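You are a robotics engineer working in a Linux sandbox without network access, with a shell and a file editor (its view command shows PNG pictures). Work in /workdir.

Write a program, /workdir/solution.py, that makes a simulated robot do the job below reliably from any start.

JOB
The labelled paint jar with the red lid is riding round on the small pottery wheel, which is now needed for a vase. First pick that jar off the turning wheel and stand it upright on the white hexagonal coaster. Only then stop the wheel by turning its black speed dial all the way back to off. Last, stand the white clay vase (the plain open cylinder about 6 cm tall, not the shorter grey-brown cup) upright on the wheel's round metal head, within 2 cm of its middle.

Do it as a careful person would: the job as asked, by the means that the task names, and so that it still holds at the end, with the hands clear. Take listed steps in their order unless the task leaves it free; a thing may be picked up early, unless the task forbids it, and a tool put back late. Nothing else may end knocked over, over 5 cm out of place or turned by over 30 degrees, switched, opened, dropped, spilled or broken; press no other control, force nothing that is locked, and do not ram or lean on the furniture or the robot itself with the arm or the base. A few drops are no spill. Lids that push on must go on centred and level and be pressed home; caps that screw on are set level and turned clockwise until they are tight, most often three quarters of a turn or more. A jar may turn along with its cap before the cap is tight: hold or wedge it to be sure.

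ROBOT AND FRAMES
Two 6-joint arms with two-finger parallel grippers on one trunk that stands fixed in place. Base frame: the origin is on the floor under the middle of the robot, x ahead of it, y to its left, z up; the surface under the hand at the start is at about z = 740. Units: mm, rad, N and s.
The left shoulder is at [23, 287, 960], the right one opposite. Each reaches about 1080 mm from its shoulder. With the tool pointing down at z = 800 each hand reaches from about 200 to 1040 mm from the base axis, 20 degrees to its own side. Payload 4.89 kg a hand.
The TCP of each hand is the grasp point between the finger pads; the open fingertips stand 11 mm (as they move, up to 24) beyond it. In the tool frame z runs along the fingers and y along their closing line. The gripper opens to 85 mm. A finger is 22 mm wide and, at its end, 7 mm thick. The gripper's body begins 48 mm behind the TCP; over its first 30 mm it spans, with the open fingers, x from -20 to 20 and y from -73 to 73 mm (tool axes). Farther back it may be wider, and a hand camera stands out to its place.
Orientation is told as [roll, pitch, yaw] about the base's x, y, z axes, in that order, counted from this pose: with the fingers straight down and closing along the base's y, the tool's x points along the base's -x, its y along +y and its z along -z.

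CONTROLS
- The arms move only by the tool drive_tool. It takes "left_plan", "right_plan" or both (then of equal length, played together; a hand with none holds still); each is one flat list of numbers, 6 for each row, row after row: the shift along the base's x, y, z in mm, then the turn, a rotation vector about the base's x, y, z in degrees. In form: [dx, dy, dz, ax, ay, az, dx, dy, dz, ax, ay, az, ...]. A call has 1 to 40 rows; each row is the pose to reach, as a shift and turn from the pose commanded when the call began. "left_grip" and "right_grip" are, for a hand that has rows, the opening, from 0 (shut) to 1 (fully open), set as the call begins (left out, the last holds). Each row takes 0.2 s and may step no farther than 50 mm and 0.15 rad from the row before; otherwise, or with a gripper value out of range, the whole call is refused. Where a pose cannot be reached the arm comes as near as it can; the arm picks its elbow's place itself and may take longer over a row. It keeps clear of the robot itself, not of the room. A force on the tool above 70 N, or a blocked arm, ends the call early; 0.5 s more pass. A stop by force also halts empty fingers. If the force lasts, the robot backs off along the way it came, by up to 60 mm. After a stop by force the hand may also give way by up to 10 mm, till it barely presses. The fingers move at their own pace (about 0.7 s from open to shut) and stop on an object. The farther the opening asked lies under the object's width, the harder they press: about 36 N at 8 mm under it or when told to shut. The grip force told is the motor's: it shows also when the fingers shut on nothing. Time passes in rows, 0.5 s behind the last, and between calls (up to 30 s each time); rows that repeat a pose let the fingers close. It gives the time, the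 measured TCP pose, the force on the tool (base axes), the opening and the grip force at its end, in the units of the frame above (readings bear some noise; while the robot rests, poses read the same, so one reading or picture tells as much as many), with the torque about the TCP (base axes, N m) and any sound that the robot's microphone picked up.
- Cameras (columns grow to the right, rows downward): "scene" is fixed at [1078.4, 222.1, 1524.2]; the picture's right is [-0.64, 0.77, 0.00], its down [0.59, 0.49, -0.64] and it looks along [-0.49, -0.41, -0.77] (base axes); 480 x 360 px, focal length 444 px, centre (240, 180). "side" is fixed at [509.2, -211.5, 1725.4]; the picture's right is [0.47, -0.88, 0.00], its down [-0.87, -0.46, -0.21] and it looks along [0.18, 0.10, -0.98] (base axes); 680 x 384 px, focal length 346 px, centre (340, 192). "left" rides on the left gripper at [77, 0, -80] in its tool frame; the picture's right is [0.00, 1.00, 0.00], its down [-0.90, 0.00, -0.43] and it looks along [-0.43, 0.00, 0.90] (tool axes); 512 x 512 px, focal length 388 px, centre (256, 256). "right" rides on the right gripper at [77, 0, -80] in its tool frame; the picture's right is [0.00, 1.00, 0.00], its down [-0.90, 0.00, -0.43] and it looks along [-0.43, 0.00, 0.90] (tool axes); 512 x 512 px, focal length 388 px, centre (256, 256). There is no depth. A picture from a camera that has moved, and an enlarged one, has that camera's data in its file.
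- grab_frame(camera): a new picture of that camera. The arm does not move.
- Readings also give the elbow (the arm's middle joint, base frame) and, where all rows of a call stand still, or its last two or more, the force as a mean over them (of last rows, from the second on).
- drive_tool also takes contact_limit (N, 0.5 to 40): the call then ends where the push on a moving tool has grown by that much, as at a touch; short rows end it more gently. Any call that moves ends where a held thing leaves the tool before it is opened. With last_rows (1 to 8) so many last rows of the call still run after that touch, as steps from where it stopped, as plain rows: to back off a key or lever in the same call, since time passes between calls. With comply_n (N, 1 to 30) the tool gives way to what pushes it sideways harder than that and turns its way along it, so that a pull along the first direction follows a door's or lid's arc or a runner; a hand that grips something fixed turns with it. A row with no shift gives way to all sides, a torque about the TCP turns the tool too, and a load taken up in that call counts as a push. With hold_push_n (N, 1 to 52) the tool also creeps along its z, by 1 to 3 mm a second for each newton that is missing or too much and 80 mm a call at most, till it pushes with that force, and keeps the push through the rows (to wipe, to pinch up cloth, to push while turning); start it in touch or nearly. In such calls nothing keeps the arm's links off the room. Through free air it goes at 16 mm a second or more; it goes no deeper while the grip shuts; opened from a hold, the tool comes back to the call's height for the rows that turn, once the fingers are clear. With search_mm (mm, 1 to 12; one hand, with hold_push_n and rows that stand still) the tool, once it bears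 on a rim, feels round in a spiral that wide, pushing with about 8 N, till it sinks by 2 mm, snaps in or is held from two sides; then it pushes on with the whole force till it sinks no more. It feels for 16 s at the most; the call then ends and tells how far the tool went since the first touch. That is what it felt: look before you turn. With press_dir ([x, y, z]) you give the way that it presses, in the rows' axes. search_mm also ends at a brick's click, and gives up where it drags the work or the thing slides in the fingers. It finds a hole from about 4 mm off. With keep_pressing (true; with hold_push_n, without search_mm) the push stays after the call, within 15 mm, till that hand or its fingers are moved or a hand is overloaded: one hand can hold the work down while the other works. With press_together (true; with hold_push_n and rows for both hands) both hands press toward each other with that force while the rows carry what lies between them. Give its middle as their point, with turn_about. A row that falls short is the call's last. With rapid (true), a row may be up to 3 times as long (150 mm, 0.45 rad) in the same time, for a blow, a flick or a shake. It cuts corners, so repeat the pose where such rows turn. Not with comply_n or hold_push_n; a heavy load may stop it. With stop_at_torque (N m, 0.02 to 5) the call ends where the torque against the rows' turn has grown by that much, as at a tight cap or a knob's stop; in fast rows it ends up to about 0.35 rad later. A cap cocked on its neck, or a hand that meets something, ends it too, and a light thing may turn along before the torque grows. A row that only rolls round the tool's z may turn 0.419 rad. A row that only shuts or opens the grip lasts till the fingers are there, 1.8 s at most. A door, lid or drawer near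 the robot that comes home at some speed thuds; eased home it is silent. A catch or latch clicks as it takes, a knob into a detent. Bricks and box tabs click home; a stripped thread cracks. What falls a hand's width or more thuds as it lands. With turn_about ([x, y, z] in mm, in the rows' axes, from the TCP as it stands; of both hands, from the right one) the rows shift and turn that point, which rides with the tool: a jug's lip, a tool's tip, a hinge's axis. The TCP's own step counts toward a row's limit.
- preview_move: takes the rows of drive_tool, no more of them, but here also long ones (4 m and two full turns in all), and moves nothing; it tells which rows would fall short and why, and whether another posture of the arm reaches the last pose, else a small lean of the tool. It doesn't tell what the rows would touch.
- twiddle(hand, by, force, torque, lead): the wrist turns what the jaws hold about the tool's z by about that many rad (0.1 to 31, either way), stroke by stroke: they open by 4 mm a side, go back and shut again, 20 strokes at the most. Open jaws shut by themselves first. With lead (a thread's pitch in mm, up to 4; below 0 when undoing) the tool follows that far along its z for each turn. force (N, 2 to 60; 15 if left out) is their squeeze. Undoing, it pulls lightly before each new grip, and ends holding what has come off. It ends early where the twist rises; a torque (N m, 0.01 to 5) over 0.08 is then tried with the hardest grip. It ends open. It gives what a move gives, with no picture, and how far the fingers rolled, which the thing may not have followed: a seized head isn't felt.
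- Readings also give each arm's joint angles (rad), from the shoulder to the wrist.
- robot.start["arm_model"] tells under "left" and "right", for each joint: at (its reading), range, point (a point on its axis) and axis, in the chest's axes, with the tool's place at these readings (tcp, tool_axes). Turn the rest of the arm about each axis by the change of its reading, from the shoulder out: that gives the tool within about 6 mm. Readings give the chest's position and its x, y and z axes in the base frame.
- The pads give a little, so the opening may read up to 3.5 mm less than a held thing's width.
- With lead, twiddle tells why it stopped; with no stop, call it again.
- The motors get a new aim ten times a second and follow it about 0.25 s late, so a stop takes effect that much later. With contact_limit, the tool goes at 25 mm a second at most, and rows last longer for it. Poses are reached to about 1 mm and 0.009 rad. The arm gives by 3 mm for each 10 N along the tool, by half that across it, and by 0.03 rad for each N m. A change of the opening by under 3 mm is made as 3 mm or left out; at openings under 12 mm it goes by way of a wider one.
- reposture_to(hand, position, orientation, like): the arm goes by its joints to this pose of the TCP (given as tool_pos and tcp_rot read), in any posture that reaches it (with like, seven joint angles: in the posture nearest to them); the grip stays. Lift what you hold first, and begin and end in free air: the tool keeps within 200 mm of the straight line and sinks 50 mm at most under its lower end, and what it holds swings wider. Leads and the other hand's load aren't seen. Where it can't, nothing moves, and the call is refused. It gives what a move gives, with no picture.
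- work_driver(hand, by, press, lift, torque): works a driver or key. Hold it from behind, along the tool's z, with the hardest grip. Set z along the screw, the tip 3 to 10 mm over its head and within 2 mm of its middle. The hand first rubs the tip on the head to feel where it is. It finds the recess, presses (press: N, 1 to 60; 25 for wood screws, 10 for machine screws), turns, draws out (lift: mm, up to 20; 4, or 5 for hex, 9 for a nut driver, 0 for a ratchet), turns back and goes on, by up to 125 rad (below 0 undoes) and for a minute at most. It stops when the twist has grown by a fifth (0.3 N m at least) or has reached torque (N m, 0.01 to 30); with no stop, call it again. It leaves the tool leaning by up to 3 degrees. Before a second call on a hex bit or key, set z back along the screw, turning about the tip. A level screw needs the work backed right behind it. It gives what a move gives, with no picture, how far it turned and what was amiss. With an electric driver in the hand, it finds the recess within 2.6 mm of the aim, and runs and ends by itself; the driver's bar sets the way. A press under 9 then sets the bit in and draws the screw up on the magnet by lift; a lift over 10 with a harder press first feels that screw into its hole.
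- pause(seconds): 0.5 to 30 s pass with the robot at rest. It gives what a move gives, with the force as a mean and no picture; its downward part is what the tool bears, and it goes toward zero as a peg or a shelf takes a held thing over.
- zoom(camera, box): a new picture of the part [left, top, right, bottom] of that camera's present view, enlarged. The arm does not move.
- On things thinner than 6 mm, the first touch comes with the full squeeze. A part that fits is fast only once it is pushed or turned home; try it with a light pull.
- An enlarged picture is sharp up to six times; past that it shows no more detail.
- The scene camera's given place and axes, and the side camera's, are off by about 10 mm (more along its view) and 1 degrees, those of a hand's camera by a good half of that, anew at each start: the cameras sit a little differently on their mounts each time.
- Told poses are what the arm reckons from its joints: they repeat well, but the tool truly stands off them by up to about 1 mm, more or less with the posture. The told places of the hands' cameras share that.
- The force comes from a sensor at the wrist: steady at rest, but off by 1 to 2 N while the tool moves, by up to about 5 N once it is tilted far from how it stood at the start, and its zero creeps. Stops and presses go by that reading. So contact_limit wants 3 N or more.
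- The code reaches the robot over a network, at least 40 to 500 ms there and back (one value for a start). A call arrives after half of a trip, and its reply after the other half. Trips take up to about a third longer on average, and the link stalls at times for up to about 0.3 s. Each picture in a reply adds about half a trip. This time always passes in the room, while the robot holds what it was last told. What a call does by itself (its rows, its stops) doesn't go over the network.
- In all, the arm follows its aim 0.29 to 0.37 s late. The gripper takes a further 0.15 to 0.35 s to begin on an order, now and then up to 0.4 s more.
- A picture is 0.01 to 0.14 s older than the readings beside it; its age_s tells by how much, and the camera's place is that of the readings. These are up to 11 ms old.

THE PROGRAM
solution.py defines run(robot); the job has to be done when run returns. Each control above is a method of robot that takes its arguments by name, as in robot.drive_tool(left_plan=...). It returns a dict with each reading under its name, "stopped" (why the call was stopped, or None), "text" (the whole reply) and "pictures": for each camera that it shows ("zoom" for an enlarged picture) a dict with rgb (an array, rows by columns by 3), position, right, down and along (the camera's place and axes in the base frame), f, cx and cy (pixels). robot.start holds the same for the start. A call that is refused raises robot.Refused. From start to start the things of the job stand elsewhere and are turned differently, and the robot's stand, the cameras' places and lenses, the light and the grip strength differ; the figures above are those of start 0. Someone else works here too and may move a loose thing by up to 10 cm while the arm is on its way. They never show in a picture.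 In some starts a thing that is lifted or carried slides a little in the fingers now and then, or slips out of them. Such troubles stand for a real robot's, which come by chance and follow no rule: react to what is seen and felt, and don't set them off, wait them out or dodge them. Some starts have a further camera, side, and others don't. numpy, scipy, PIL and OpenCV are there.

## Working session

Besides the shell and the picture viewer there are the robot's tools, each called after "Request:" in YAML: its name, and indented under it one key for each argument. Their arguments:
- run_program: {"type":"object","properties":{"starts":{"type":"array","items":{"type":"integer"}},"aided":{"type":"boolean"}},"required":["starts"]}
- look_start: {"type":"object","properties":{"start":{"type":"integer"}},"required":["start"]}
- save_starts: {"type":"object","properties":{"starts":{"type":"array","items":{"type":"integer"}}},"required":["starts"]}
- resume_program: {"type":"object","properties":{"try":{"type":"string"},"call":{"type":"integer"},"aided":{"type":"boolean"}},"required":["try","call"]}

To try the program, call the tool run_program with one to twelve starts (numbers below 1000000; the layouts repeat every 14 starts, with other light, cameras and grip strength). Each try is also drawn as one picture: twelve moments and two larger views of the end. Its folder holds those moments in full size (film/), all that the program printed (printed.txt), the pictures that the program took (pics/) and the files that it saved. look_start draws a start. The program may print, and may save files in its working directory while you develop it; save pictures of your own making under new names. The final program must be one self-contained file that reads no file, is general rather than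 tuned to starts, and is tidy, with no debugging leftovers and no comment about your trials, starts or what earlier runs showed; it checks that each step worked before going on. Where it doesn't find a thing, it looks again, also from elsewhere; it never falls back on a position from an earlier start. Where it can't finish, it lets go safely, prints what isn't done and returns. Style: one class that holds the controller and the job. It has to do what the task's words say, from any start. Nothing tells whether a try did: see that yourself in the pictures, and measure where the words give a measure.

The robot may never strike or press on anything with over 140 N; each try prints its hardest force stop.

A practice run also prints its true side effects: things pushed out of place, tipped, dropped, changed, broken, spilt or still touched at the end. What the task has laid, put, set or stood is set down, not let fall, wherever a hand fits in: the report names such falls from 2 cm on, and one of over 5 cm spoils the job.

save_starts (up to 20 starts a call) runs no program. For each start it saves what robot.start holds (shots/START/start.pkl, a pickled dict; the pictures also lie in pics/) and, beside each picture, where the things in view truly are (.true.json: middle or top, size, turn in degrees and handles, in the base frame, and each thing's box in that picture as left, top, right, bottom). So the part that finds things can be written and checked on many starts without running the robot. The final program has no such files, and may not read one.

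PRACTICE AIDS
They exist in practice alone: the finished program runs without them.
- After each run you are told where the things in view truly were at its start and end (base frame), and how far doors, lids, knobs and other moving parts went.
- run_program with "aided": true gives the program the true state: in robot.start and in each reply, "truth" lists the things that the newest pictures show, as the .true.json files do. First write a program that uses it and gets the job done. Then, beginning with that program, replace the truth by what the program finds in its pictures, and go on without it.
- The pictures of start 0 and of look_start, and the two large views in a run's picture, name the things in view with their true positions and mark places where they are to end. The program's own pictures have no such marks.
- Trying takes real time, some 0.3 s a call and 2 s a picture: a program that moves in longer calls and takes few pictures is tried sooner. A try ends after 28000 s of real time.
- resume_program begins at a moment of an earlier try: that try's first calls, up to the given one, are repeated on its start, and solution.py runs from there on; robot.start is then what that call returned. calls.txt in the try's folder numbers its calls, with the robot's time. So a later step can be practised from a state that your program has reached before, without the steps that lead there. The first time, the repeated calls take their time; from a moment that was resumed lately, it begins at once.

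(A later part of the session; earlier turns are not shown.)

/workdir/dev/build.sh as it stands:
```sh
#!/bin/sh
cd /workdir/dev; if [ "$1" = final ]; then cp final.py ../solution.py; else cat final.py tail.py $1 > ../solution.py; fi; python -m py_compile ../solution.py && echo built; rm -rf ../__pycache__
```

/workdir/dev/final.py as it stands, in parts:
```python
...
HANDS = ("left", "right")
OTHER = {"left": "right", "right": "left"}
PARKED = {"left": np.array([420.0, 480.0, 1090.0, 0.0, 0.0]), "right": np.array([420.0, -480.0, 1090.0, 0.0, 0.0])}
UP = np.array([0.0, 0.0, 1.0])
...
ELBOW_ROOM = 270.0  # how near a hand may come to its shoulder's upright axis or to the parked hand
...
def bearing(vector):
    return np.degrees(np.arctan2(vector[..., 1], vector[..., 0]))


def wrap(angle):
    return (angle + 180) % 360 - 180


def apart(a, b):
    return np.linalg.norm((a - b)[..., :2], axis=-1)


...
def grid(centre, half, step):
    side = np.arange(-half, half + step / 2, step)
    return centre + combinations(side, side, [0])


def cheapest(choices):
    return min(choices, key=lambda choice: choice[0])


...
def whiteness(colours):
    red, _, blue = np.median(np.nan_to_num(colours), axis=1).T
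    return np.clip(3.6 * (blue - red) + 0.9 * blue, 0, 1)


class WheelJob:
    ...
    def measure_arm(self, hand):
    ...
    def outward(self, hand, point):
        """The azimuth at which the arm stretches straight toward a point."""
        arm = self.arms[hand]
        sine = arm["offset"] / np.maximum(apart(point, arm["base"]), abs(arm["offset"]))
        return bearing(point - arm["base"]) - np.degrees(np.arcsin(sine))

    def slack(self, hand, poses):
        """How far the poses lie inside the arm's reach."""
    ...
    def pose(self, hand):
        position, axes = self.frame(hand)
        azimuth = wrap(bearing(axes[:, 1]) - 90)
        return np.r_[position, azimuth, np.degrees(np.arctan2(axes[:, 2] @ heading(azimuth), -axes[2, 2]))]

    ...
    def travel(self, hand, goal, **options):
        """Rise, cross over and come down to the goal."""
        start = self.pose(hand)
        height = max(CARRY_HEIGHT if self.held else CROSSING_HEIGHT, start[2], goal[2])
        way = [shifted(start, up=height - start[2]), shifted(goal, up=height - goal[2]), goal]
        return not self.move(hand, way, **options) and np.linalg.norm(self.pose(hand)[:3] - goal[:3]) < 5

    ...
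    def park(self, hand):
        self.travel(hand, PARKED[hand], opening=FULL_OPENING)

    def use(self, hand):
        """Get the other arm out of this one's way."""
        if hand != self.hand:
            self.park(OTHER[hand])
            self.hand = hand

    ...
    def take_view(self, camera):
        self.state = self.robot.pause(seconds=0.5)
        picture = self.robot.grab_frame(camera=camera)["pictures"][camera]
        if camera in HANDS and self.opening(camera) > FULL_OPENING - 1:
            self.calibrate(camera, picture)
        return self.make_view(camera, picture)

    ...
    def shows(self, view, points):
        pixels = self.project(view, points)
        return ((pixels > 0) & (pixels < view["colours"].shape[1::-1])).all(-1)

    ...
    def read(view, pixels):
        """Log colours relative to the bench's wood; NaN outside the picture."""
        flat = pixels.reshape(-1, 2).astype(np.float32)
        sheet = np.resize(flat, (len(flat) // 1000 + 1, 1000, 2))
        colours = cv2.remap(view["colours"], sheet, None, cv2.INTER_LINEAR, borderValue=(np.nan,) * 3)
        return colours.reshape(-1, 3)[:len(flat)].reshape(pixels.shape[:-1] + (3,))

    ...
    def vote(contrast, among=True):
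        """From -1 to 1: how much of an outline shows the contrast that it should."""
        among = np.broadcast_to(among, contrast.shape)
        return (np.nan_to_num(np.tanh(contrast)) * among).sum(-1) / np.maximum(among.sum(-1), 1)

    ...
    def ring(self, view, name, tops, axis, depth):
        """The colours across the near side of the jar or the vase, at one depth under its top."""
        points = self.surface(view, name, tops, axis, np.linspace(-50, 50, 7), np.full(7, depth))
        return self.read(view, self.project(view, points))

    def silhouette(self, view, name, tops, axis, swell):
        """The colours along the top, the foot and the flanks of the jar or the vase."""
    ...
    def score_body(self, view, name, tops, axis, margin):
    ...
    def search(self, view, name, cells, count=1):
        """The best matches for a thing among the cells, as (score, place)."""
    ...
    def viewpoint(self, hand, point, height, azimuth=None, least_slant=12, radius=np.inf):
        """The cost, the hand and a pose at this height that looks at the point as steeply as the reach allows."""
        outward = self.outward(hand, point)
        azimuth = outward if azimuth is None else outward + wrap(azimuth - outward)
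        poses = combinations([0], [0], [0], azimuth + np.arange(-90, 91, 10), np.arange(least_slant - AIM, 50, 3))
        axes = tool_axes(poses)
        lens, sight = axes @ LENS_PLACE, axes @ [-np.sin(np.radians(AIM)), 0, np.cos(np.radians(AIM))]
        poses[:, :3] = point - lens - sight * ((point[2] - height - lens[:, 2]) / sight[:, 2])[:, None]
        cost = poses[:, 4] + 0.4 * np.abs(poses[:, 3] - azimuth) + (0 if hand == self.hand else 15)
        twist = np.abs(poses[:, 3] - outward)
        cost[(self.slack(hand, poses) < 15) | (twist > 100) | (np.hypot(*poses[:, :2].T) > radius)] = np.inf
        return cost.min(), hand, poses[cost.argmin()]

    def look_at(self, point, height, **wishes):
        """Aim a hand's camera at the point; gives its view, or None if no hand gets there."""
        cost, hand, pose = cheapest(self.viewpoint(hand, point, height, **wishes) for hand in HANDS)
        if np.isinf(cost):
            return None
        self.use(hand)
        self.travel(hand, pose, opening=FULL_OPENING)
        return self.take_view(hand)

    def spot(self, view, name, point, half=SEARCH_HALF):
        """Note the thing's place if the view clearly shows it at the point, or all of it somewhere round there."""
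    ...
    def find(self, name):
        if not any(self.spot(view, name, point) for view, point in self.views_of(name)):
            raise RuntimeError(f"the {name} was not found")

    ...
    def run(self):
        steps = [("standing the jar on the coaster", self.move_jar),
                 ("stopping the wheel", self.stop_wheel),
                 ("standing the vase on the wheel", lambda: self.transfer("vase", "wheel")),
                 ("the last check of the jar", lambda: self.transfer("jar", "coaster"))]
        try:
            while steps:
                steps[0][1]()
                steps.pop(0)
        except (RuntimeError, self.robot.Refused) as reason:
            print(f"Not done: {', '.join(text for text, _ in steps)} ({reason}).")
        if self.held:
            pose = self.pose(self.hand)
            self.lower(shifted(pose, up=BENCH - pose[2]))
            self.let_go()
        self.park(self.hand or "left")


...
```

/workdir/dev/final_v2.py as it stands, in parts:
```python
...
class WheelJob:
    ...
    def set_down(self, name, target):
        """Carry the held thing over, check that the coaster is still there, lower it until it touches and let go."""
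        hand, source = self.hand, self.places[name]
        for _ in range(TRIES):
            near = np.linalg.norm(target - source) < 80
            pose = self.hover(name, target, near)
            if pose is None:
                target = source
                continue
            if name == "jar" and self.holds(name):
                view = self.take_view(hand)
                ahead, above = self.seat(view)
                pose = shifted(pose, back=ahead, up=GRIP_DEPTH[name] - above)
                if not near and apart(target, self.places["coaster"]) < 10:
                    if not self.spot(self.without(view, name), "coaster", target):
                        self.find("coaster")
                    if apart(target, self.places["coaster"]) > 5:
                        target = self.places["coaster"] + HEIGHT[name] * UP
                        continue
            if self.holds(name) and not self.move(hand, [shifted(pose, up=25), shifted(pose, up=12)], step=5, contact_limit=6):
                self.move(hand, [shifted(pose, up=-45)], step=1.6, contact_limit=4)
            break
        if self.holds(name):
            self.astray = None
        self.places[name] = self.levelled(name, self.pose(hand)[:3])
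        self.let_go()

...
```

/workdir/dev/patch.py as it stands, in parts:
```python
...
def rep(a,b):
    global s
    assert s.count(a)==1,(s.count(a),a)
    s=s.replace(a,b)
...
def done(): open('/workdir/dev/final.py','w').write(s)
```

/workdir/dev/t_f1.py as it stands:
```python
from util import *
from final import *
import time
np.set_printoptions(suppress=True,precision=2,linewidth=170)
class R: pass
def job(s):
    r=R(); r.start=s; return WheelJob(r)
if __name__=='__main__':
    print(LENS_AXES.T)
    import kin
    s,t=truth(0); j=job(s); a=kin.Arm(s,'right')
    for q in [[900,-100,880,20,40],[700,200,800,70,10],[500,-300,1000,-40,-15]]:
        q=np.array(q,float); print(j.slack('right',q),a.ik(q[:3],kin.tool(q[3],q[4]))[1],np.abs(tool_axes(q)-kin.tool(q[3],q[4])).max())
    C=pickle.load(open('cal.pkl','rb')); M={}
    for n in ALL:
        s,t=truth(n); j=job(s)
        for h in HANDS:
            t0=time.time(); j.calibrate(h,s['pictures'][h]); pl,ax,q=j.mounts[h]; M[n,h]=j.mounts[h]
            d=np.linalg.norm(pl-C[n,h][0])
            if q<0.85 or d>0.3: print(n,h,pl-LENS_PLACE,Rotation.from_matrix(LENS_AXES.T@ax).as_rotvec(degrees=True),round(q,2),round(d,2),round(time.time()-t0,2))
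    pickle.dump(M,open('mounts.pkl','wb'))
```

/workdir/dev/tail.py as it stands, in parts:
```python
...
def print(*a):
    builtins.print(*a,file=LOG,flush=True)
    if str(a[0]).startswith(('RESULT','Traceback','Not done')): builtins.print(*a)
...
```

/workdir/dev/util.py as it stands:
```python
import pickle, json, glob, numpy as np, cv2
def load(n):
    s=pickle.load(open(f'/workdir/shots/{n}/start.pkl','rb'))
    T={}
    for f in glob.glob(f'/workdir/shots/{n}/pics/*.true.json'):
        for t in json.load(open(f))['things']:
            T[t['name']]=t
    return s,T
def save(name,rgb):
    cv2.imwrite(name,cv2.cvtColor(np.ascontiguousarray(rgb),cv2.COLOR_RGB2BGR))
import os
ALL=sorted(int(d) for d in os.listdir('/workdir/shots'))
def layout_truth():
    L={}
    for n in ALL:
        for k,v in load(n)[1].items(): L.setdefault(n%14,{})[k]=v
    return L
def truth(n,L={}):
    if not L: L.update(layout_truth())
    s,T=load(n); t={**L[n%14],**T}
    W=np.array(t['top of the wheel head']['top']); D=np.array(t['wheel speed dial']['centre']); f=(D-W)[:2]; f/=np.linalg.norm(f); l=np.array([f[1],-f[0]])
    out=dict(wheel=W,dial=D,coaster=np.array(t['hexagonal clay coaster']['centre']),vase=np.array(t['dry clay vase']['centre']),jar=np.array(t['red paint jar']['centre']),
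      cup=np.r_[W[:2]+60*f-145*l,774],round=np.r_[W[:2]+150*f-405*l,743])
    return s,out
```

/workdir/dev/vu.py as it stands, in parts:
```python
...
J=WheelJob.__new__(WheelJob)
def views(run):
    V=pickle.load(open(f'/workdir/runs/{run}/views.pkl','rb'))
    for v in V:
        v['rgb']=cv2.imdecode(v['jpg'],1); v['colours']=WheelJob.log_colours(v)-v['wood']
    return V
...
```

```bash
cd /workdir; ls runs | tail -12; grep -n -E '#(15[5-9]|1[6-9][0-9]) ' runs/034_start71/log.txt | cut -c1-220
```

```text
032_start62
032_start64
033_start64
033_start67
034_start70
034_start71
034_start72
034_start73
034_start74
034_start75
035_start71
036_start71
290:  #155 pause {'seconds': 0.5}
291:  #156 grab_frame {'camera': 'left'}
294:  #157 t=396.8 l rows=22 {'left_grip': 1.0} -> [ 420.3  479.  1090.2   -0.     0.2] F [-0.5 -0.7  0.5] T [0.08, -0.09, -0.01] open 85.3 0.0  
295:  #158 pause {'seconds': 0.5}
296:  #159 grab_frame {'camera': 'scene'}
297:  #160 pause {'seconds': 0.5}
298:  #161 grab_frame {'camera': 'side'}
301:  #162 t=407.1 l rows=27 {'left_grip': 1.0} -> [ 680.  -336.3 1029.9  -67.1   33. ] F [ 0.5 -1.1  1. ] T [0.21, 0.09, -0.01] open 85.3 0.0  
302:  #163 pause {'seconds': 0.5}
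303:  #164 grab_frame {'camera': 'left'}
305:  #165 t=410.0 l rows=22 {'left_grip': 1.0} -> [ 666.3 -378.3 1029.5  -72.7   32. ] F [ 0.7 -1.3  0.8] T [0.23, 0.1, -0.05] open 85.3 0.1  
306:  #166 pause {'seconds': 0.5}
307:  #167 grab_frame {'camera': 'left'}
310:  #168 t=412.3 l rows=28 {'left_grip': 1.0} -> [ 662.  -373.2 1054.9  -72.6   32.2] F [ 0.6 -1.3  1.1] T [0.23, 0.09, -0.04] open 85.3 0.0  
311:  #169 t=415.1 r rows=10 {'right_grip': 1.0} -> [ 567.4 -531.5 1029.5  -27.3   12.2] F [-0.3 -0.2  0.3] T [0.03, -0.02, 0.03] open 84.7 0.0  
312:  #170 pause {'seconds': 0.5}
313:  #171 grab_frame {'camera': 'right'}
315:  #172 t=422.1 r rows=25 {'right_grip': 1.0} -> [ 210.3 -553.1 1030.1  164.5   29.7] F [0.8 1.4 1.3] T [-0.19, -0.03, 0.13] open 84.7 0.1  
316:  #173 pause {'seconds': 0.5}
317:  #174 grab_frame {'camera': 'right'}
319:  #175 t=425.4 r rows=27 {'right_grip': 1.0} -> [ 280.6 -528.6 1030.6  128.1   22.6] F [0.1 1.2 0.6] T [-0.22, -0.04, 0.03] open 84.7 0.0  
320:  #176 pause {'seconds': 0.5}
321:  #177 grab_frame {'camera': 'right'}
323:  #178 t=427.5 r rows=23 {'right_grip': 1.0} -> [ 280.5 -528.6 1030.6  127.7   22.6] F [0.4 1.4 0.7] T [-0.23, 0.0, 0.05] open 84.7 0.0  
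324:  #179 pause {'seconds': 0.5}
325:  #180 grab_frame {'camera': 'right'}
327:  #181 t=429.7 r rows=18 {'right_grip': 1.0} -> [ 280.  -528.  1030.7  127.7   22.6] F [0.4 1.7 1.1] T [-0.29, -0.03, 0.05] open 84.7 0.1  
328:  #182 pause {'seconds': 0.5}
329:  #183 grab_frame {'camera': 'right'}
331:  #184 t=431.9 r rows=17 {'right_grip': 1.0} -> [ 279.6 -526.  1030.5  127.2   22.1] F [0.8 1.4 0.9] T [-0.23, 0.03, 0.07] open 84.7 0.0  
332:  #185 pause {'seconds': 0.5}
333:  #186 grab_frame {'camera': 'right'}
336:  #187 t=434.7 r rows=23 {'right_grip': 1.0} -> [ 278.  -527.  1089.5  127.1   22.2] F [0.8 1.  0.7] T [-0.17, 0.06, 0.04] open 84.7 0.0  
337:  #188 t=440.0 l rows=23 {'left_grip': 1.0} -> [ 401.1  259.7 1030.3   -4.6   -6. ] F [-0.8 -0.1  0. ] T [-0.01, -0.12, 0.01] open 85.3 0.1  
338:  #189 pause {'seconds': 0.5}
339:  #190 grab_frame {'camera': 'left'}
341:  #191 t=443.6 l rows=8 {'left_grip': 1.0} -> [ 401.5  481.1 1030.3   33.1   -6.1] F [-0.5 -0.6  0.4] T [0.06, -0.1, 0.0] open 85.3 0.0  
342:  #192 pause {'seconds': 0.5}
343:  #193 grab_frame {'camera': 'left'}
345:  #194 t=447.1 l rows=7 {'left_grip': 1.0} -> [ 380.5  670.3 1029.2   57.4    3.1] F [-0.1 -0.7  0.3] T [0.09, -0.05, -0.01] open 85.3 0.1  
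346:  #195 pause {'seconds': 0.5}
347:  #196 grab_frame {'camera': 'left'}
349:  #197 t=450.6 l rows=7 {'left_grip': 1.0} -> [ 496.9  600.6 1030.5   38.7   27. ] F [-1.1 -0.8  0.1] T [0.06, -0.12, -0.03] open 85.3 0.0  
350:  #198 pause {'seconds': 0.5}
351:  #199 grab_frame {'camera': 'left'}
```

```bash
cd /workdir/dev; cat kin.py; cat > t_r.py <<'E'
import pickle,numpy as np,sys
from final import *
st=pickle.load(open('../shots/71/start.pkl','rb')) if __import__('os').path.exists('../shots/71/start.pkl') else None
if st is None:
    import re
    st=pickle.loads(bytes.fromhex(re.search(r"fromhex\('(\w+)'",open('exp32.py').read()).group(1)))
class R: start=st
j=WheelJob.__new__(WheelJob); j.robot=R; j.arms={h:j.measure_arm(h) for h in HANDS}
print(j.arms)
for p in ([680,-336.3,1029.9,-67.1,33],[666.3,-378.3,1029.5,-72.7,32],[662,-373.2,1054.9,-72.6,32.2],[661,-371.4,1062.5,-72.7,32.3]):
    print(p,j.slack('left',np.array(p,float)))
E
python t_r.py; grep -n -B3 -A3 '#165' ../runs/034_start71/log.txt; sed -n '160,170p' ../runs/034_start71/calls.txt | cut -c1-400
```

```text
from util import *
from base import *
class Arm:
    def __init__(s,start,h):
        m=start['arm_model'][h]; c=np.array(start['chest position']); P=np.array(m['point'])+c; A=np.array(m['axis'])
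        s.base=np.r_[P[0][:2],P[1][2]]; s.sign=A[0][2]
        n=A[1]
        s.upper=np.linalg.norm(np.cross(P[3]-P[1],n)); s.fore=np.linalg.norm(np.cross(P[4]-P[3],n))
        s.side=(P[6]-P[0])@n; s.d5=np.linalg.norm(P[6]-P[5])
        tcp=np.array(m['tcp'])+c
        s.d5=abs((tcp-P[4])@A[5]); s.tool=np.linalg.norm(np.cross(tcp-P[5],A[5])); s.side=(P[5]-P[0])@n
        s.range=np.array(m['range'])[[0,1,3,4,5,6]]
    def ik(s,p,R):
        z=R[:,2]; w=p-s.tool*z-s.base; r=np.hypot(*w[:2])
        psi=np.arctan2(w[1],w[0])-np.arcsin(np.clip(s.side/r,-1,1))
        a=np.array([np.cos(psi),np.sin(psi),0]); n=np.array([-a[1],a[0],0])
        u=np.cross(z,n); u/=np.linalg.norm(u)
        w1=w-s.d5*u; A,B=w1@a,w1[2]; d=np.hypot(A,B)
        q3=np.arccos(np.clip((d*d-s.upper**2-s.fore**2)/(2*s.upper*s.fore),-1,1))
        q2=np.arctan2(A,B)-np.arctan2(s.fore*np.sin(q3),s.upper+s.fore*np.cos(q3))
        q4=q2+q3+np.arctan2(u[2],u@a)
        q5=np.arccos(s.sign*(z@n))
        q6=-s.sign*np.arctan2(-u@R[:,1],-u@R[:,0])
        return np.array([s.sign*psi,q2,q3,q4,q5,q6]),s.upper+s.fore-d
if __name__=='__main__':
    log=pickle.load(open('/workdir/runs/002_start2/log.pkl','rb'))
    for n in [0,2,6]:
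        st,T=load(n)
        for h in ['left','right']:
            a=Arm(st,h); print(h,{k:np.round(v,1) for k,v in vars(a).items() if k!='range'})
            print(np.round(a.ik(np.array(st[h+'_tool_pos']),rot_of(st[h+'_tcp_rot']))[0],3),st[h+'_joint angles'])
    a=Arm(st,'left'); print(np.round(a.ik(np.array([670.0, 579.4, 1060.4]),rot_of([0.004, 0.345, 0.002]))[0],3),[-0.415, 0.517, 0.0, 1.08, 1.281, 1.71, -0.393])
    for n in range(14):
        st,T=load(n); T2=load(n+14)[1] if n<6 else {}; T={**T2,**T}
        out=f'{n:2d} '
        for h in ['left','right']:
            a=Arm(st,h); out+=f' | {h}'
            for nm,p in [('W',T['top of the wheel head']['top'][:2]+[890]),('C',T['hexagonal clay coaster']['centre'][:2]+[790]),('V',T['dry clay vase']['centre'][:2]+[790]),('D',T['wheel speed dial']['centre'][:2]+[815])]:
                best=None
                for t in range(0,75,5):
                    if any(a.ik(np.array(p,float),tool(az,t))[1]>12 for az in range(-90,91,10)): best=t;break
                out+=f' {nm}:{str(best):>4}({np.hypot(*(np.array(p[:2])-a.base[:2])):4.0f})'
        print(out)
{'left': {'base': array([ 60.1, 419.9, 960. ]), 'span': np.float64(817.0152959682875), 'offset': np.float64(-134.01021999999998), 'wrist': np.float64(99.99278000000002), 'tool': np.float64(242.01148999340836)}, 'right': {'base': array([  60.1, -420.1,  960. ]), 'span': np.float64(816.9309491520964), 'offset': np.float64(134.02760000000004), 'wrist': np.float64(100.01484), 'tool': np.float64(242.0317704099691)}}
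[680, -336.3, 1029.9, -67.1, 33] 27.06849378552414
[666.3, -378.3, 1029.5, -72.7, 32] -3.52940124659159
[662, -373.2, 1054.9, -72.6, 32.2] -5.481115986022644
[661, -371.4, 1062.5, -72.7, 32.3] -5.661277902763516
302-  #163 pause {'seconds': 0.5}
303-  #164 grab_frame {'camera': 'left'}
304-    search vase z 803 [(0.67, [660.6, -526.6]), (0.56, [897.9, -675.6])] err [-338.4 -794.6]
305:  #165 t=410.0 l rows=22 {'left_grip': 1.0} -> [ 666.3 -378.3 1029.5  -72.7   32. ] F [ 0.7 -1.3  0.8] T [0.23, 0.1, -0.05] open 85.3 0.1  
306-  #166 pause {'seconds': 0.5}
307-  #167 grab_frame {'camera': 'left'}
308-    search vase z 0 [(0.0, None)] err None
160 399.1 s pause
161 399.1 s grab_frame
162 407.1 s drive_tool
163 408.2 s pause
164 408.3 s grab_frame
165 410.0 s drive_tool
166 411.1 s pause
167 411.1 s grab_frame
168 412.3 s drive_tool
169 415.1 s drive_tool
170 416.1 s pause
```

```bash
cd /workdir; sed -n 280,335p runs/034_start71/log.txt | cut -c1-200; python - <<'E'
import glob,re,numpy as np
L=[];R=[]
for f in sorted(glob.glob('runs/0[12]*/log.txt')+glob.glob('runs/031*/log.txt')):
    l=[];r=[]
    for line in open(f):
        m=re.match(r'\s+#\d+ t=\S+ ([lr]) rows.*-> \[(.*?)\]',line)
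        if m:
            p=list(map(float,m.group(2).split()))
            (l if m.group(1)=='l' else r).append(p)
    s=int(f.split('start')[1].split('/')[0])
    if l: L.append((min(p[1] for p in l),s%14,f))
    if r: R.append((max(p[1] for p in r),s%14,f))
print(sorted(L)[:14]); print(sorted(R)[-14:])
E
```

```text
  #149 grab_frame {'camera': 'right'}
    search vase z 803 [(0.49, [990.5, 186.3]), (0.4, [929.0, -26.6])] err [ -8.5 -81.7]
find_fallen vase [988.7 137.4 803. ]
    body vase [36] 0.47 [988.7 185.4 771.5] -90 0.0 err [-10.3 -82.6   0.5]
park right
  #150 t=380.1 r rows=21 {'right_grip': 1.0} -> [ 420.  -479.7 1090.1    0.1   -0.1] F [0.6 0.8 0.1] T [-0.1, 0.08, 0.0] open 84.7 0.1  
  #151 t=384.8 l rows=20 {'left_grip': 1.0} -> [944.7 306.4 999.3 -69.8  22. ] F [ 0.9 -1.   1.1] T [0.18, 0.13, -0.03] open 85.3 0.0  
  #152 pause {'seconds': 0.5}
  #153 grab_frame {'camera': 'left'}
  #154 t=390.1 l rows=17 {'left_grip': 1.0} -> [ 889.7  103.4 1000.1   40.1   22.1] F [-0.7 -0.3  0.1] T [0.04, -0.06, -0.03] open 85.3 0.1  
  #155 pause {'seconds': 0.5}
  #156 grab_frame {'camera': 'left'}
    body vase [37, 38] 0.45 [998.3 195.  776.3] -150 0.0 err [ -0.7 -73.    5.3]
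park left
  #157 t=396.8 l rows=22 {'left_grip': 1.0} -> [ 420.3  479.  1090.2   -0.     0.2] F [-0.5 -0.7  0.5] T [0.08, -0.09, -0.01] open 85.3 0.0  
  #158 pause {'seconds': 0.5}
  #159 grab_frame {'camera': 'scene'}
  #160 pause {'seconds': 0.5}
  #161 grab_frame {'camera': 'side'}
    search vase z 803 [(0.78, [760.1, -523.2]), (0.77, [794.5, -552.4]), (0.67, [65.0, -434.1])] err [-238.9 -791.2]
    search vase z 803 [(0.64, [634.0, -566.2]), (0.6, [36.4, -505.8]), (0.59, [561.6, -429.3])] err [-365.  -834.2]
  #162 t=407.1 l rows=27 {'left_grip': 1.0} -> [ 680.  -336.3 1029.9  -67.1   33. ] F [ 0.5 -1.1  1. ] T [0.21, 0.09, -0.01] open 85.3 0.0  
  #163 pause {'seconds': 0.5}
  #164 grab_frame {'camera': 'left'}
    search vase z 803 [(0.67, [660.6, -526.6]), (0.56, [897.9, -675.6])] err [-338.4 -794.6]
  #165 t=410.0 l rows=22 {'left_grip': 1.0} -> [ 666.3 -378.3 1029.5  -72.7   32. ] F [ 0.7 -1.3  0.8] T [0.23, 0.1, -0.05] open 85.3 0.1  
  #166 pause {'seconds': 0.5}
  #167 grab_frame {'camera': 'left'}
    search vase z 0 [(0.0, None)] err None
park left
  #168 t=412.3 l rows=28 {'left_grip': 1.0} -> [ 662.  -373.2 1054.9  -72.6   32.2] F [ 0.6 -1.3  1.1] T [0.23, 0.09, -0.04] open 85.3 0.0  
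  #169 t=415.1 r rows=10 {'right_grip': 1.0} -> [ 567.4 -531.5 1029.5  -27.3   12.2] F [-0.3 -0.2  0.3] T [0.03, -0.02, 0.03] open 84.7 0.0  
  #170 pause {'seconds': 0.5}
  #171 grab_frame {'camera': 'right'}
    search vase z 803 [(0.62, [674.1, -562.9]), (0.49, [629.0, -611.8])] err [-324.9 -830.9]
  #172 t=422.1 r rows=25 {'right_grip': 1.0} -> [ 210.3 -553.1 1030.1  164.5   29.7] F [0.8 1.4 1.3] T [-0.19, -0.03, 0.13] open 84.7 0.1  
  #173 pause {'seconds': 0.5}
  #174 grab_frame {'camera': 'right'}
    search vase z 803 [(0.09, [125.3, -357.6]), (0.05, [129.3, -406.9])] err [-873.7 -625.6]
  #175 t=425.4 r rows=27 {'right_grip': 1.0} -> [ 280.6 -528.6 1030.6  128.1   22.6] F [0.1 1.2 0.6] T [-0.22, -0.04, 0.03] open 84.7 0.0  
  #176 pause {'seconds': 0.5}
  #177 grab_frame {'camera': 'right'}
    search vase z 0 [(0.0, None)] err None
  #178 t=427.5 r rows=23 {'right_grip': 1.0} -> [ 280.5 -528.6 1030.6  127.7   22.6] F [0.4 1.4 0.7] T [-0.23, 0.0, 0.05] open 84.7 0.0  
  #179 pause {'seconds': 0.5}
  #180 grab_frame {'camera': 'right'}
    search vase z 803 [(0.11, [377.1, -381.4]), (0.1, [366.6, -329.2])] err [-621.9 -649.4]
  #181 t=429.7 r rows=18 {'right_grip': 1.0} -> [ 280.  -528.  1030.7  127.7   22.6] F [0.4 1.7 1.1] T [-0.29, -0.03, 0.05] open 84.7 0.1  
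  #182 pause {'seconds': 0.5}
  #183 grab_frame {'camera': 'right'}
    search vase z 803 [(0.12, [365.9, -329.7]), (0.08, [343.3, -299.6])] err [-633.1 -597.7]
  #184 t=431.9 r rows=17 {'right_grip': 1.0} -> [ 279.6 -526.  1030.5  127.2   22.1] F [0.8 1.4 0.9] T [-0.23, 0.03, 0.07] open 84.7 0.0  
  #185 pause {'seconds': 0.5}
  #186 grab_frame {'camera': 'right'}
    search vase z 803 [(0.03, [250.0, 8.9]), (0.02, [248.6, 201.3])] err [-749.  -259.1]
park right
[(-369.9, 5, 'runs/019_start33/log.txt'), (-369.7, 5, 'runs/023_start47/log.txt'), (-197.1, 2, 'runs/023_start44/log.txt'), (-192.0, 6, 'runs/026_start48/log.txt'), (-184.8, 0, 'runs/018_start28/log.txt'), (-173.9, 4, 'runs/028_start60/log.txt'), (-173.9, 11, 'runs/022_start39/log.txt'), (-146.5, 13, 'runs/025_start55/log.txt'), (-143.5, 11, 'runs/021_start39/log.txt'), (-142.9, 0, 'runs/012_start14/log.txt'), (-128.4, 7, 'runs/025_start49/log.txt'), (-103.3, 10, 'runs/012_start24/log.txt'), (-100.0, 0, 'runs/023_start42/log.txt'), (-99.0, 0, 'runs/017_start14/log.txt')]
[(202.8, 6, 'runs/026_start48/log.txt'), (220.5, 4, 'runs/019_start32/log.txt'), (221.4, 4, 'runs/023_start46/log.txt'), (226.8, 4, 'runs/029_start60/log.txt'), (229.6, 10, 'runs/012_start24/log.txt'), (256.1, 7, 'runs/025_start49/log.txt'), (257.1, 7, 'runs/031_start63/log.txt'), (259.2, 7, 'runs/019_start35/log.txt'), (273.8, 3, 'runs/019_start31/log.txt'), (340.2, 2, 'runs/025_start44/log.txt'), (400.8, 5, 'runs/023_start47/log.txt'), (430.8, 2, 'runs/018_start30/log.txt'), (442.7, 5, 'runs/019_start33/log.txt'), (443.2, 11, 'runs/022_start39/log.txt')]
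```

```bash
cd /workdir; cat dev/shv.py dev/vu.py dev/t_ff2.py dev/patch.py; sed -n 255,281p runs/034_start71/log.txt | cut -c1-200; python dev/shv.py 034_start71 35 36 37 38
```

```text
import sys,pickle,cv2,numpy as np
run=sys.argv[1]; ids=[int(a) for a in sys.argv[2:]]
V=pickle.load(open(f'/workdir/runs/{run}/views.pkl','rb'))
ims=[cv2.resize(cv2.imdecode(V[i]['jpg'],1)[:,:,::-1],(512,512)) for i in ids]
cv2.imwrite('/workdir/dev/m.png',np.hstack(ims))
from util import *
from final import *
np.set_printoptions(suppress=True,precision=2,linewidth=170)
J=WheelJob.__new__(WheelJob)
def views(run):
    V=pickle.load(open(f'/workdir/runs/{run}/views.pkl','rb'))
    for v in V:
        v['rgb']=cv2.imdecode(v['jpg'],1); v['colours']=WheelJob.log_colours(v)-v['wood']
    return V
def rings(v,base,prof,u=UP,sc=2,gain=1.6):
    im=cv2.resize(np.clip(v['rgb']*gain,0,255).astype(np.uint8),None,fx=sc,fy=sc,interpolation=cv2.INTER_CUBIC)
    a=np.cross(u,[0.3,0.5,0.1]); a/=np.linalg.norm(a); b=np.cross(u,a); t=np.radians(np.arange(0,360,4))[:,None]
    for h,r in prof:
        p=(J.project(v,base+h*u+r*(np.cos(t)*a+np.sin(t)*b))+0.5)*sc-0.5
        for q in p: cv2.circle(im,(int(round(q[0])),int(round(q[1]))),1,(0,255,0),-1)
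    return im
# offline: replay every find_fallen of logged runs
from vu import *
from t_f1 import job
import re,time,sys,glob,os
for d in sorted(sum((glob.glob('/workdir/runs/'+p) for p in sys.argv[1:]),[])):
    run=d.split('/')[-1]; V=views(run); j=job(truth(int(run.split('start')[1])%14)[0]); L=[l.strip() for l in open(d+'/log.txt')]; seen=set()
    for k,l in enumerate(L):
        m=re.match(r'body (\w+) \[(\d+), (\d+)\]',l)
        if not m or m[0] in seen or m[1]!=os.environ.get("ONLY",m[1]): continue
        seen.add(m[0]); name=m[1]; first=[re.match(r'body \w+ \[(\d+)\] \S+ \[(.*?)\]',x) for x in L[max(k-14,0):k]]; first=[f for f in first if f]
        if not first: continue
        first=first[-1]
        ids=[int(first[1]),int(m[2]),int(m[3])]; t=V[ids[-1]]['truth']; c=np.array(t['red paint jar' if name=='jar' else 'dry clay vase']['centre'])
        j.places={'coaster':at_height(t['hexagonal clay coaster']['centre'],747),'wheel':np.array(t['top of the wheel head']['top']),'dial':at_height(t['wheel speed dial']['centre'],792)}
        q=[V[i] for i in ids[1:]]; j.look_at=lambda *a,**k: q.pop(0) if q else None
        a=(np.array(t['red paint jar lid']['centre'])-c)/27 if name=='jar' else np.zeros(3)
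        sc=[]; j.search_body=lambda *x: (sc.append(WheelJob.search_body(j,*x)),sc[-1])[1]
        r=j.find_fallen(V[ids[0]],name,np.array(first[2].split(),float))
        near=apart(sc[-1][1],c)<40
        if near or sc[-1][0]>0.55: print(run,name,ids,'TRUE' if near else 'other',[round(float(s[0]),2) for s in sc],None if r is None else (r[0]-c-1.7*a).round(1),sc[-1][2],a)
        if name=='vase' and r is not None:
            o=[]
            for i in ids[1:] if 0 else []:
                v=V[i]; f=unit(v['place']-r[0])@r[1]; p=j.sample(v,grid(r[0]+np.sign(f)*31.5*r[1],4,2.0),0)[:,0]; o.append((round(f,1),round(float(np.median(p[:,2]-p[:,0])),2)))
            pass
s=open('/workdir/dev/final.py').read()
def rep(a,b):
    global s
    assert s.count(a)==1,(s.count(a),a)
    s=s.replace(a,b)
def between(a,b,new):
    global s
    assert s.count(a)==1,(s.count(a),a)
    i=s.index(a); j=s.index(b,i+1); s=s[:i]+new+s[j:]
def done(): open('/workdir/dev/final.py','w').write(s)
      TRUTH dry clay vase [983. 198. 916.] tilt 0 now None
  #133 t=340.4 l rows=4 {'left_grip': 0.64} -> [988.7 137.2 925.1 -13.   49.8] F [ 0.4 -2.9  1. ] T [0.26, 0.18, 0.24] open 54.8 0.0  heard: click, thud
      TRUTH dry clay vase [997. 268. 772.] tilt 176 now None
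  #134 t=342.6 l rows=3 {'left_grip': 0.0} -> [988.7 137.4 925.1 -13.   49.8] F [ 0.5 -2.9  0.9] T [0.27, 0.17, 0.25] open 0.0 24.6  
      TRUTH dry clay vase [999. 268. 771.] tilt 179 now None
let_go
  #135 t=344.9 l rows=3 {'left_grip': 1.0} -> [988.7 137.4 925.1 -13.   49.8] F [ 0.8 -2.8  1.5] T [0.27, 0.25, 0.22] open 85.3 0.1  
  #136 t=347.4 l rows=9 {} -> [949.4 146.7 995.2 -13.   49.8] F [ 0.6 -3.4  1.4] T [0.34, 0.23, 0.28] open 85.3 0.0  
  #137 t=349.9 l rows=9 {'left_grip': 1.0} -> [945.3 144.4 960.7  -9.3  14.8] F [-0.3 -1.4  1.7] T [0.19, 0.04, 0.04] open 85.3 0.1  
  #138 pause {'seconds': 0.5}
  #139 grab_frame {'camera': 'left'}
    search vase z 849 [(0.66, [980.5, 27.7]), (0.48, [1043.0, 0.9])] err [ -18.5 -240.3]
find_fallen vase [988.7 137.4 803. ]
    body vase [33] 0.61 [1064.7  -18.6  771.5] -15 0.0 err [  65.7 -286.6    0.5]
  #140 t=354.9 l rows=8 {'left_grip': 1.0} -> [922.8  19.4 999.5 -14.8  25.2] F [ 0.1 -2.   0.5] T [0.25, 0.08, 0.07] open 85.3 0.1  
  #141 pause {'seconds': 0.5}
  #142 grab_frame {'camera': 'left'}
park left
  #143 t=361.6 l rows=24 {'left_grip': 1.0} -> [ 420.   479.5 1090.2   -0.2    0.1] F [-0.3 -0.8  0.8] T [0.12, -0.06, -0.03] open 85.3 0.0  
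  #144 t=366.6 r rows=21 {'right_grip': 1.0} -> [ 983.8 -320.3 1000.2   74.8   43. ] F [ 1.   1.9 -0.1] T [-0.24, 0.1, -0.02] open 84.7 0.0  
  #145 pause {'seconds': 0.5}
  #146 grab_frame {'camera': 'right'}
    body vase [34, 35] 0.55 [1045.5   -4.2  785.9] -75 0.0 err [  46.5 -272.2   14.9]
  #147 t=371.9 r rows=15 {'right_grip': 1.0} -> [ 778.3   44.2 1030.4   23.9   36.3] F [ 0.2  0.6 -1.3] T [-0.03, -0.05, -0.11] open 84.7 0.0  
  #148 pause {'seconds': 0.5}
  #149 grab_frame {'camera': 'right'}
    search vase z 803 [(0.49, [990.5, 186.3]), (0.4, [929.0, -26.6])] err [ -8.5 -81.7]
```

View /workdir/dev/m.png

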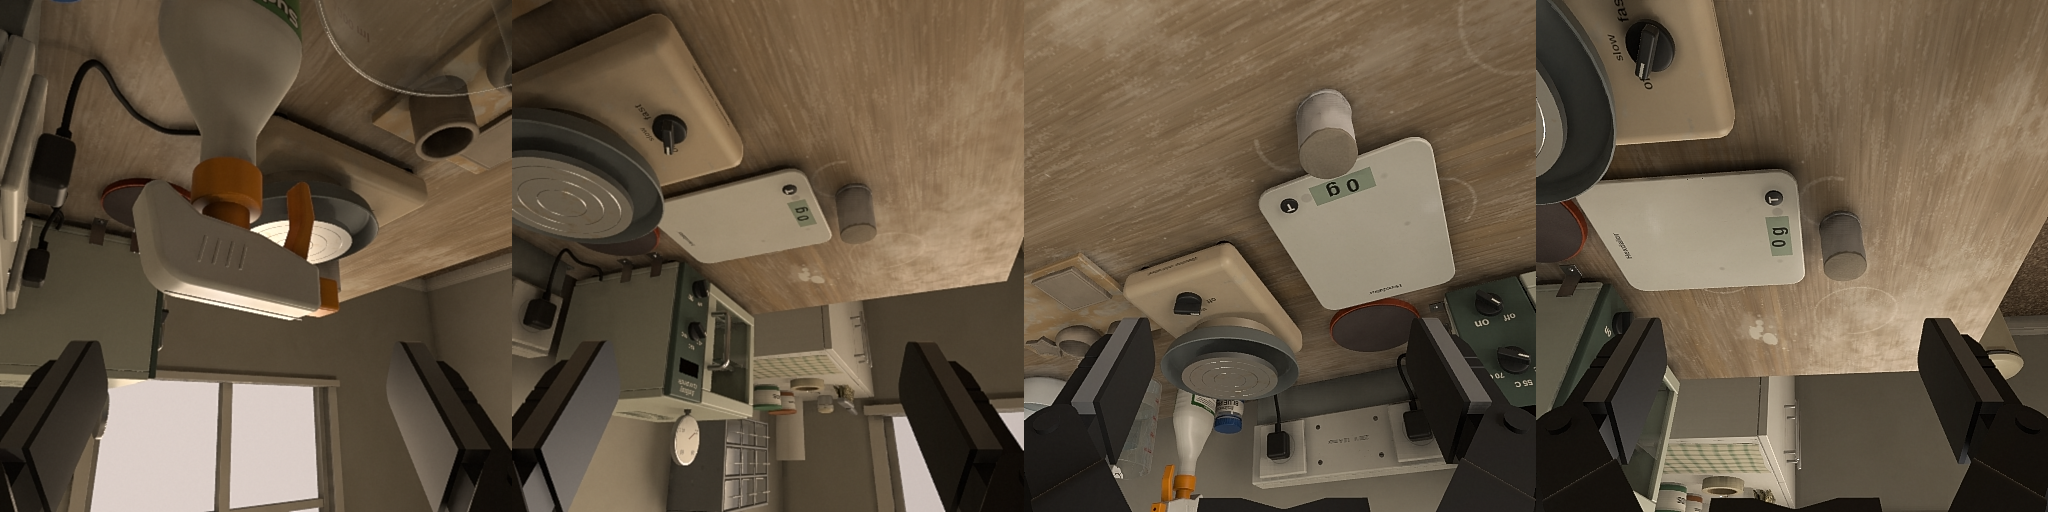

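```bash
cd /workdir/dev; cat t_f1.py | head -20; cat > t_ud.py <<'E'
from vu import *
V=views('034_start71'); c=np.array([999,268,771.5])
for i in (33,34,36,37,38):
    v=V[i]
    if not J.shows(v,c): print(i,'not shown'); continue
    g=grid(c,6,1.0)
    for ax in (-UP,UP):
        s=J.score_body(v,'vase',g+31.5*ax,ax,3); k=s.argmax()
        top=(g[k]+31.5*ax)[None]
        inner,outer=(J.silhouette(v,'vase',top,ax,sw) for sw in (-3,3)); step=inner-outer
        wh=np.maximum(step[...,2]/0.15,(step[...,2]-step[...,0])/0.06)
        body=np.hstack([J.ring(v,'vase',top,ax,d) for d in (6,31,56)])
        print(i,ax[2],round(s.max(),2),g[k]-c,J.vote(wh.reshape(-1,4,6)),'white',whiteness(body),np.median(body[0],0))
E
python t_ud.py
```

```text
from util import *
from final import *
import time
np.set_printoptions(suppress=True,precision=2,linewidth=170)
class R: pass
def job(s):
    r=R(); r.start=s; return WheelJob(r)
if __name__=='__main__':
    print(LENS_AXES.T)
    import kin
    s,t=truth(0); j=job(s); a=kin.Arm(s,'right')
    for q in [[900,-100,880,20,40],[700,200,800,70,10],[500,-300,1000,-40,-15]]:
        q=np.array(q,float); print(j.slack('right',q),a.ik(q[:3],kin.tool(q[3],q[4]))[1],np.abs(tool_axes(q)-kin.tool(q[3],q[4])).max())
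    C=pickle.load(open('cal.pkl','rb')); M={}
    for n in ALL:
        s,t=truth(n); j=job(s)
        for h in HANDS:
            t0=time.time(); j.calibrate(h,s['pictures'][h]); pl,ax,q=j.mounts[h]; M[n,h]=j.mounts[h]
            d=np.linalg.norm(pl-C[n,h][0])
            if q<0.85 or d>0.3: print(n,h,pl-LENS_PLACE,Rotation.from_matrix(LENS_AXES.T@ax).as_rotvec(degrees=True),round(q,2),round(d,2),round(time.time()-t0,2))
33 -1.0 0.25 [ 0. -3.  0.] [[0.89 0.56 0.66 0.94]] white [0.37] [-0.28 -0.21 -0.14]
33 1.0 0.34 [-6. -3.  0.] [[0.75 0.86 0.89 0.73]] white [0.43] [-0.33 -0.26 -0.17]
34 not shown
36 -1.0 0.19 [1. 3. 0.] [[0.97 0.22 0.59 0.41]] white [0.5] [-0.11 -0.06  0.03]
36 1.0 0.23 [-1.  3.  0.] [[0.34 0.98 0.53 0.35]] white [0.51] [-0.1  -0.06  0.03]
37 -1.0 0.69 [ 0. -2.  0.] [[0.99 0.5  1.   1.  ]] white [1.] [0.4  0.5  0.63]
37 1.0 0.67 [ 5. -6.  0.] [[0.55 0.62 0.98 1.  ]] white [1.] [0.3  0.35 0.47]
38 -1.0 0.37 [-4. -3.  0.] [[0.84 0.37 0.83 0.35]] white [0.79] [-0.05  0.03  0.13]
38 1.0 0.41 [-4.  1.  0.] [[0.35 0.93 0.57 0.51]] white [0.87] [-0.07  0.01  0.13]
```

```bash
cd /workdir/dev; cat > p15.py <<'E'
from patch import *
rep("""        azimuth = wrap(bearing(axes[:, 1]) - 90)
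""","""        outward = self.outward(hand, position)
        azimuth = outward + wrap(bearing(axes[:, 1]) - 90 - outward)
""")
rep("""        twist = np.abs(poses[:, 3] - outward)
        cost[(self.slack(hand, poses) < 15) | (twist > 100) | (np.hypot(*poses[:, :2].T) > radius)] = np.inf
""","""        awkward = (np.abs(poses[:, 3] - outward) > 100) | (apart(poses, PARKED[OTHER[hand]]) < 1.5 * ELBOW_ROOM)
        cost[awkward | (self.slack(hand, poses) < 15) | (np.hypot(*poses[:, :2].T) > radius)] = np.inf
""")
rep("""        return self.take_view(hand)

    def spot(""","""        view = self.take_view(hand)
        return view if self.shows(view, point) else None

    def spot(""")
rep("except (RuntimeError, self.robot.Refused) as reason:","except Exception as reason:")
done()
E
python p15.py; cat > exp28.py <<'E'

def run(robot):
    j=WheelJob(robot); rng=np.random.default_rng(int(robot.start['left_tool_pos'][0]*10)); bad=0; n=0
    for k in range(300):
        pt=np.array([rng.uniform(0,1100),rng.uniform(-650,850),770.])
        cost,hand,pose=cheapest(j.viewpoint(h,pt,1090,azimuth=rng.choice([None,rng.uniform(-180,180)]),least_slant=rng.choice([12,40])) for h in HANDS)
        if np.isinf(cost) or np.hypot(*pose[:2])>850: continue
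        j.use(hand); a=j.pose(hand); n+=1
        if not j.travel(hand,pose) or abs(j.pose(hand)[3]-pose[3])>3:
            bad+=1; builtins.print('FAIL',hand,a,'->',pose,'at',j.pose(hand),'slack',round(j.slack(hand,j.pose(hand))),j.state['stopped'],j.state[hand+'_joint angles'],[l[l.find('(row'):] for l in j.state['text'].split('\n') if 'row' in l])
            j.park(hand)
            if np.linalg.norm(j.pose(hand)[:3]-PARKED[hand][:3])>10: builtins.print('STUCK',j.pose(hand)); break
    print('RESULT',n,bad)
E
sh build.sh exp28.py
```

```text
built
```

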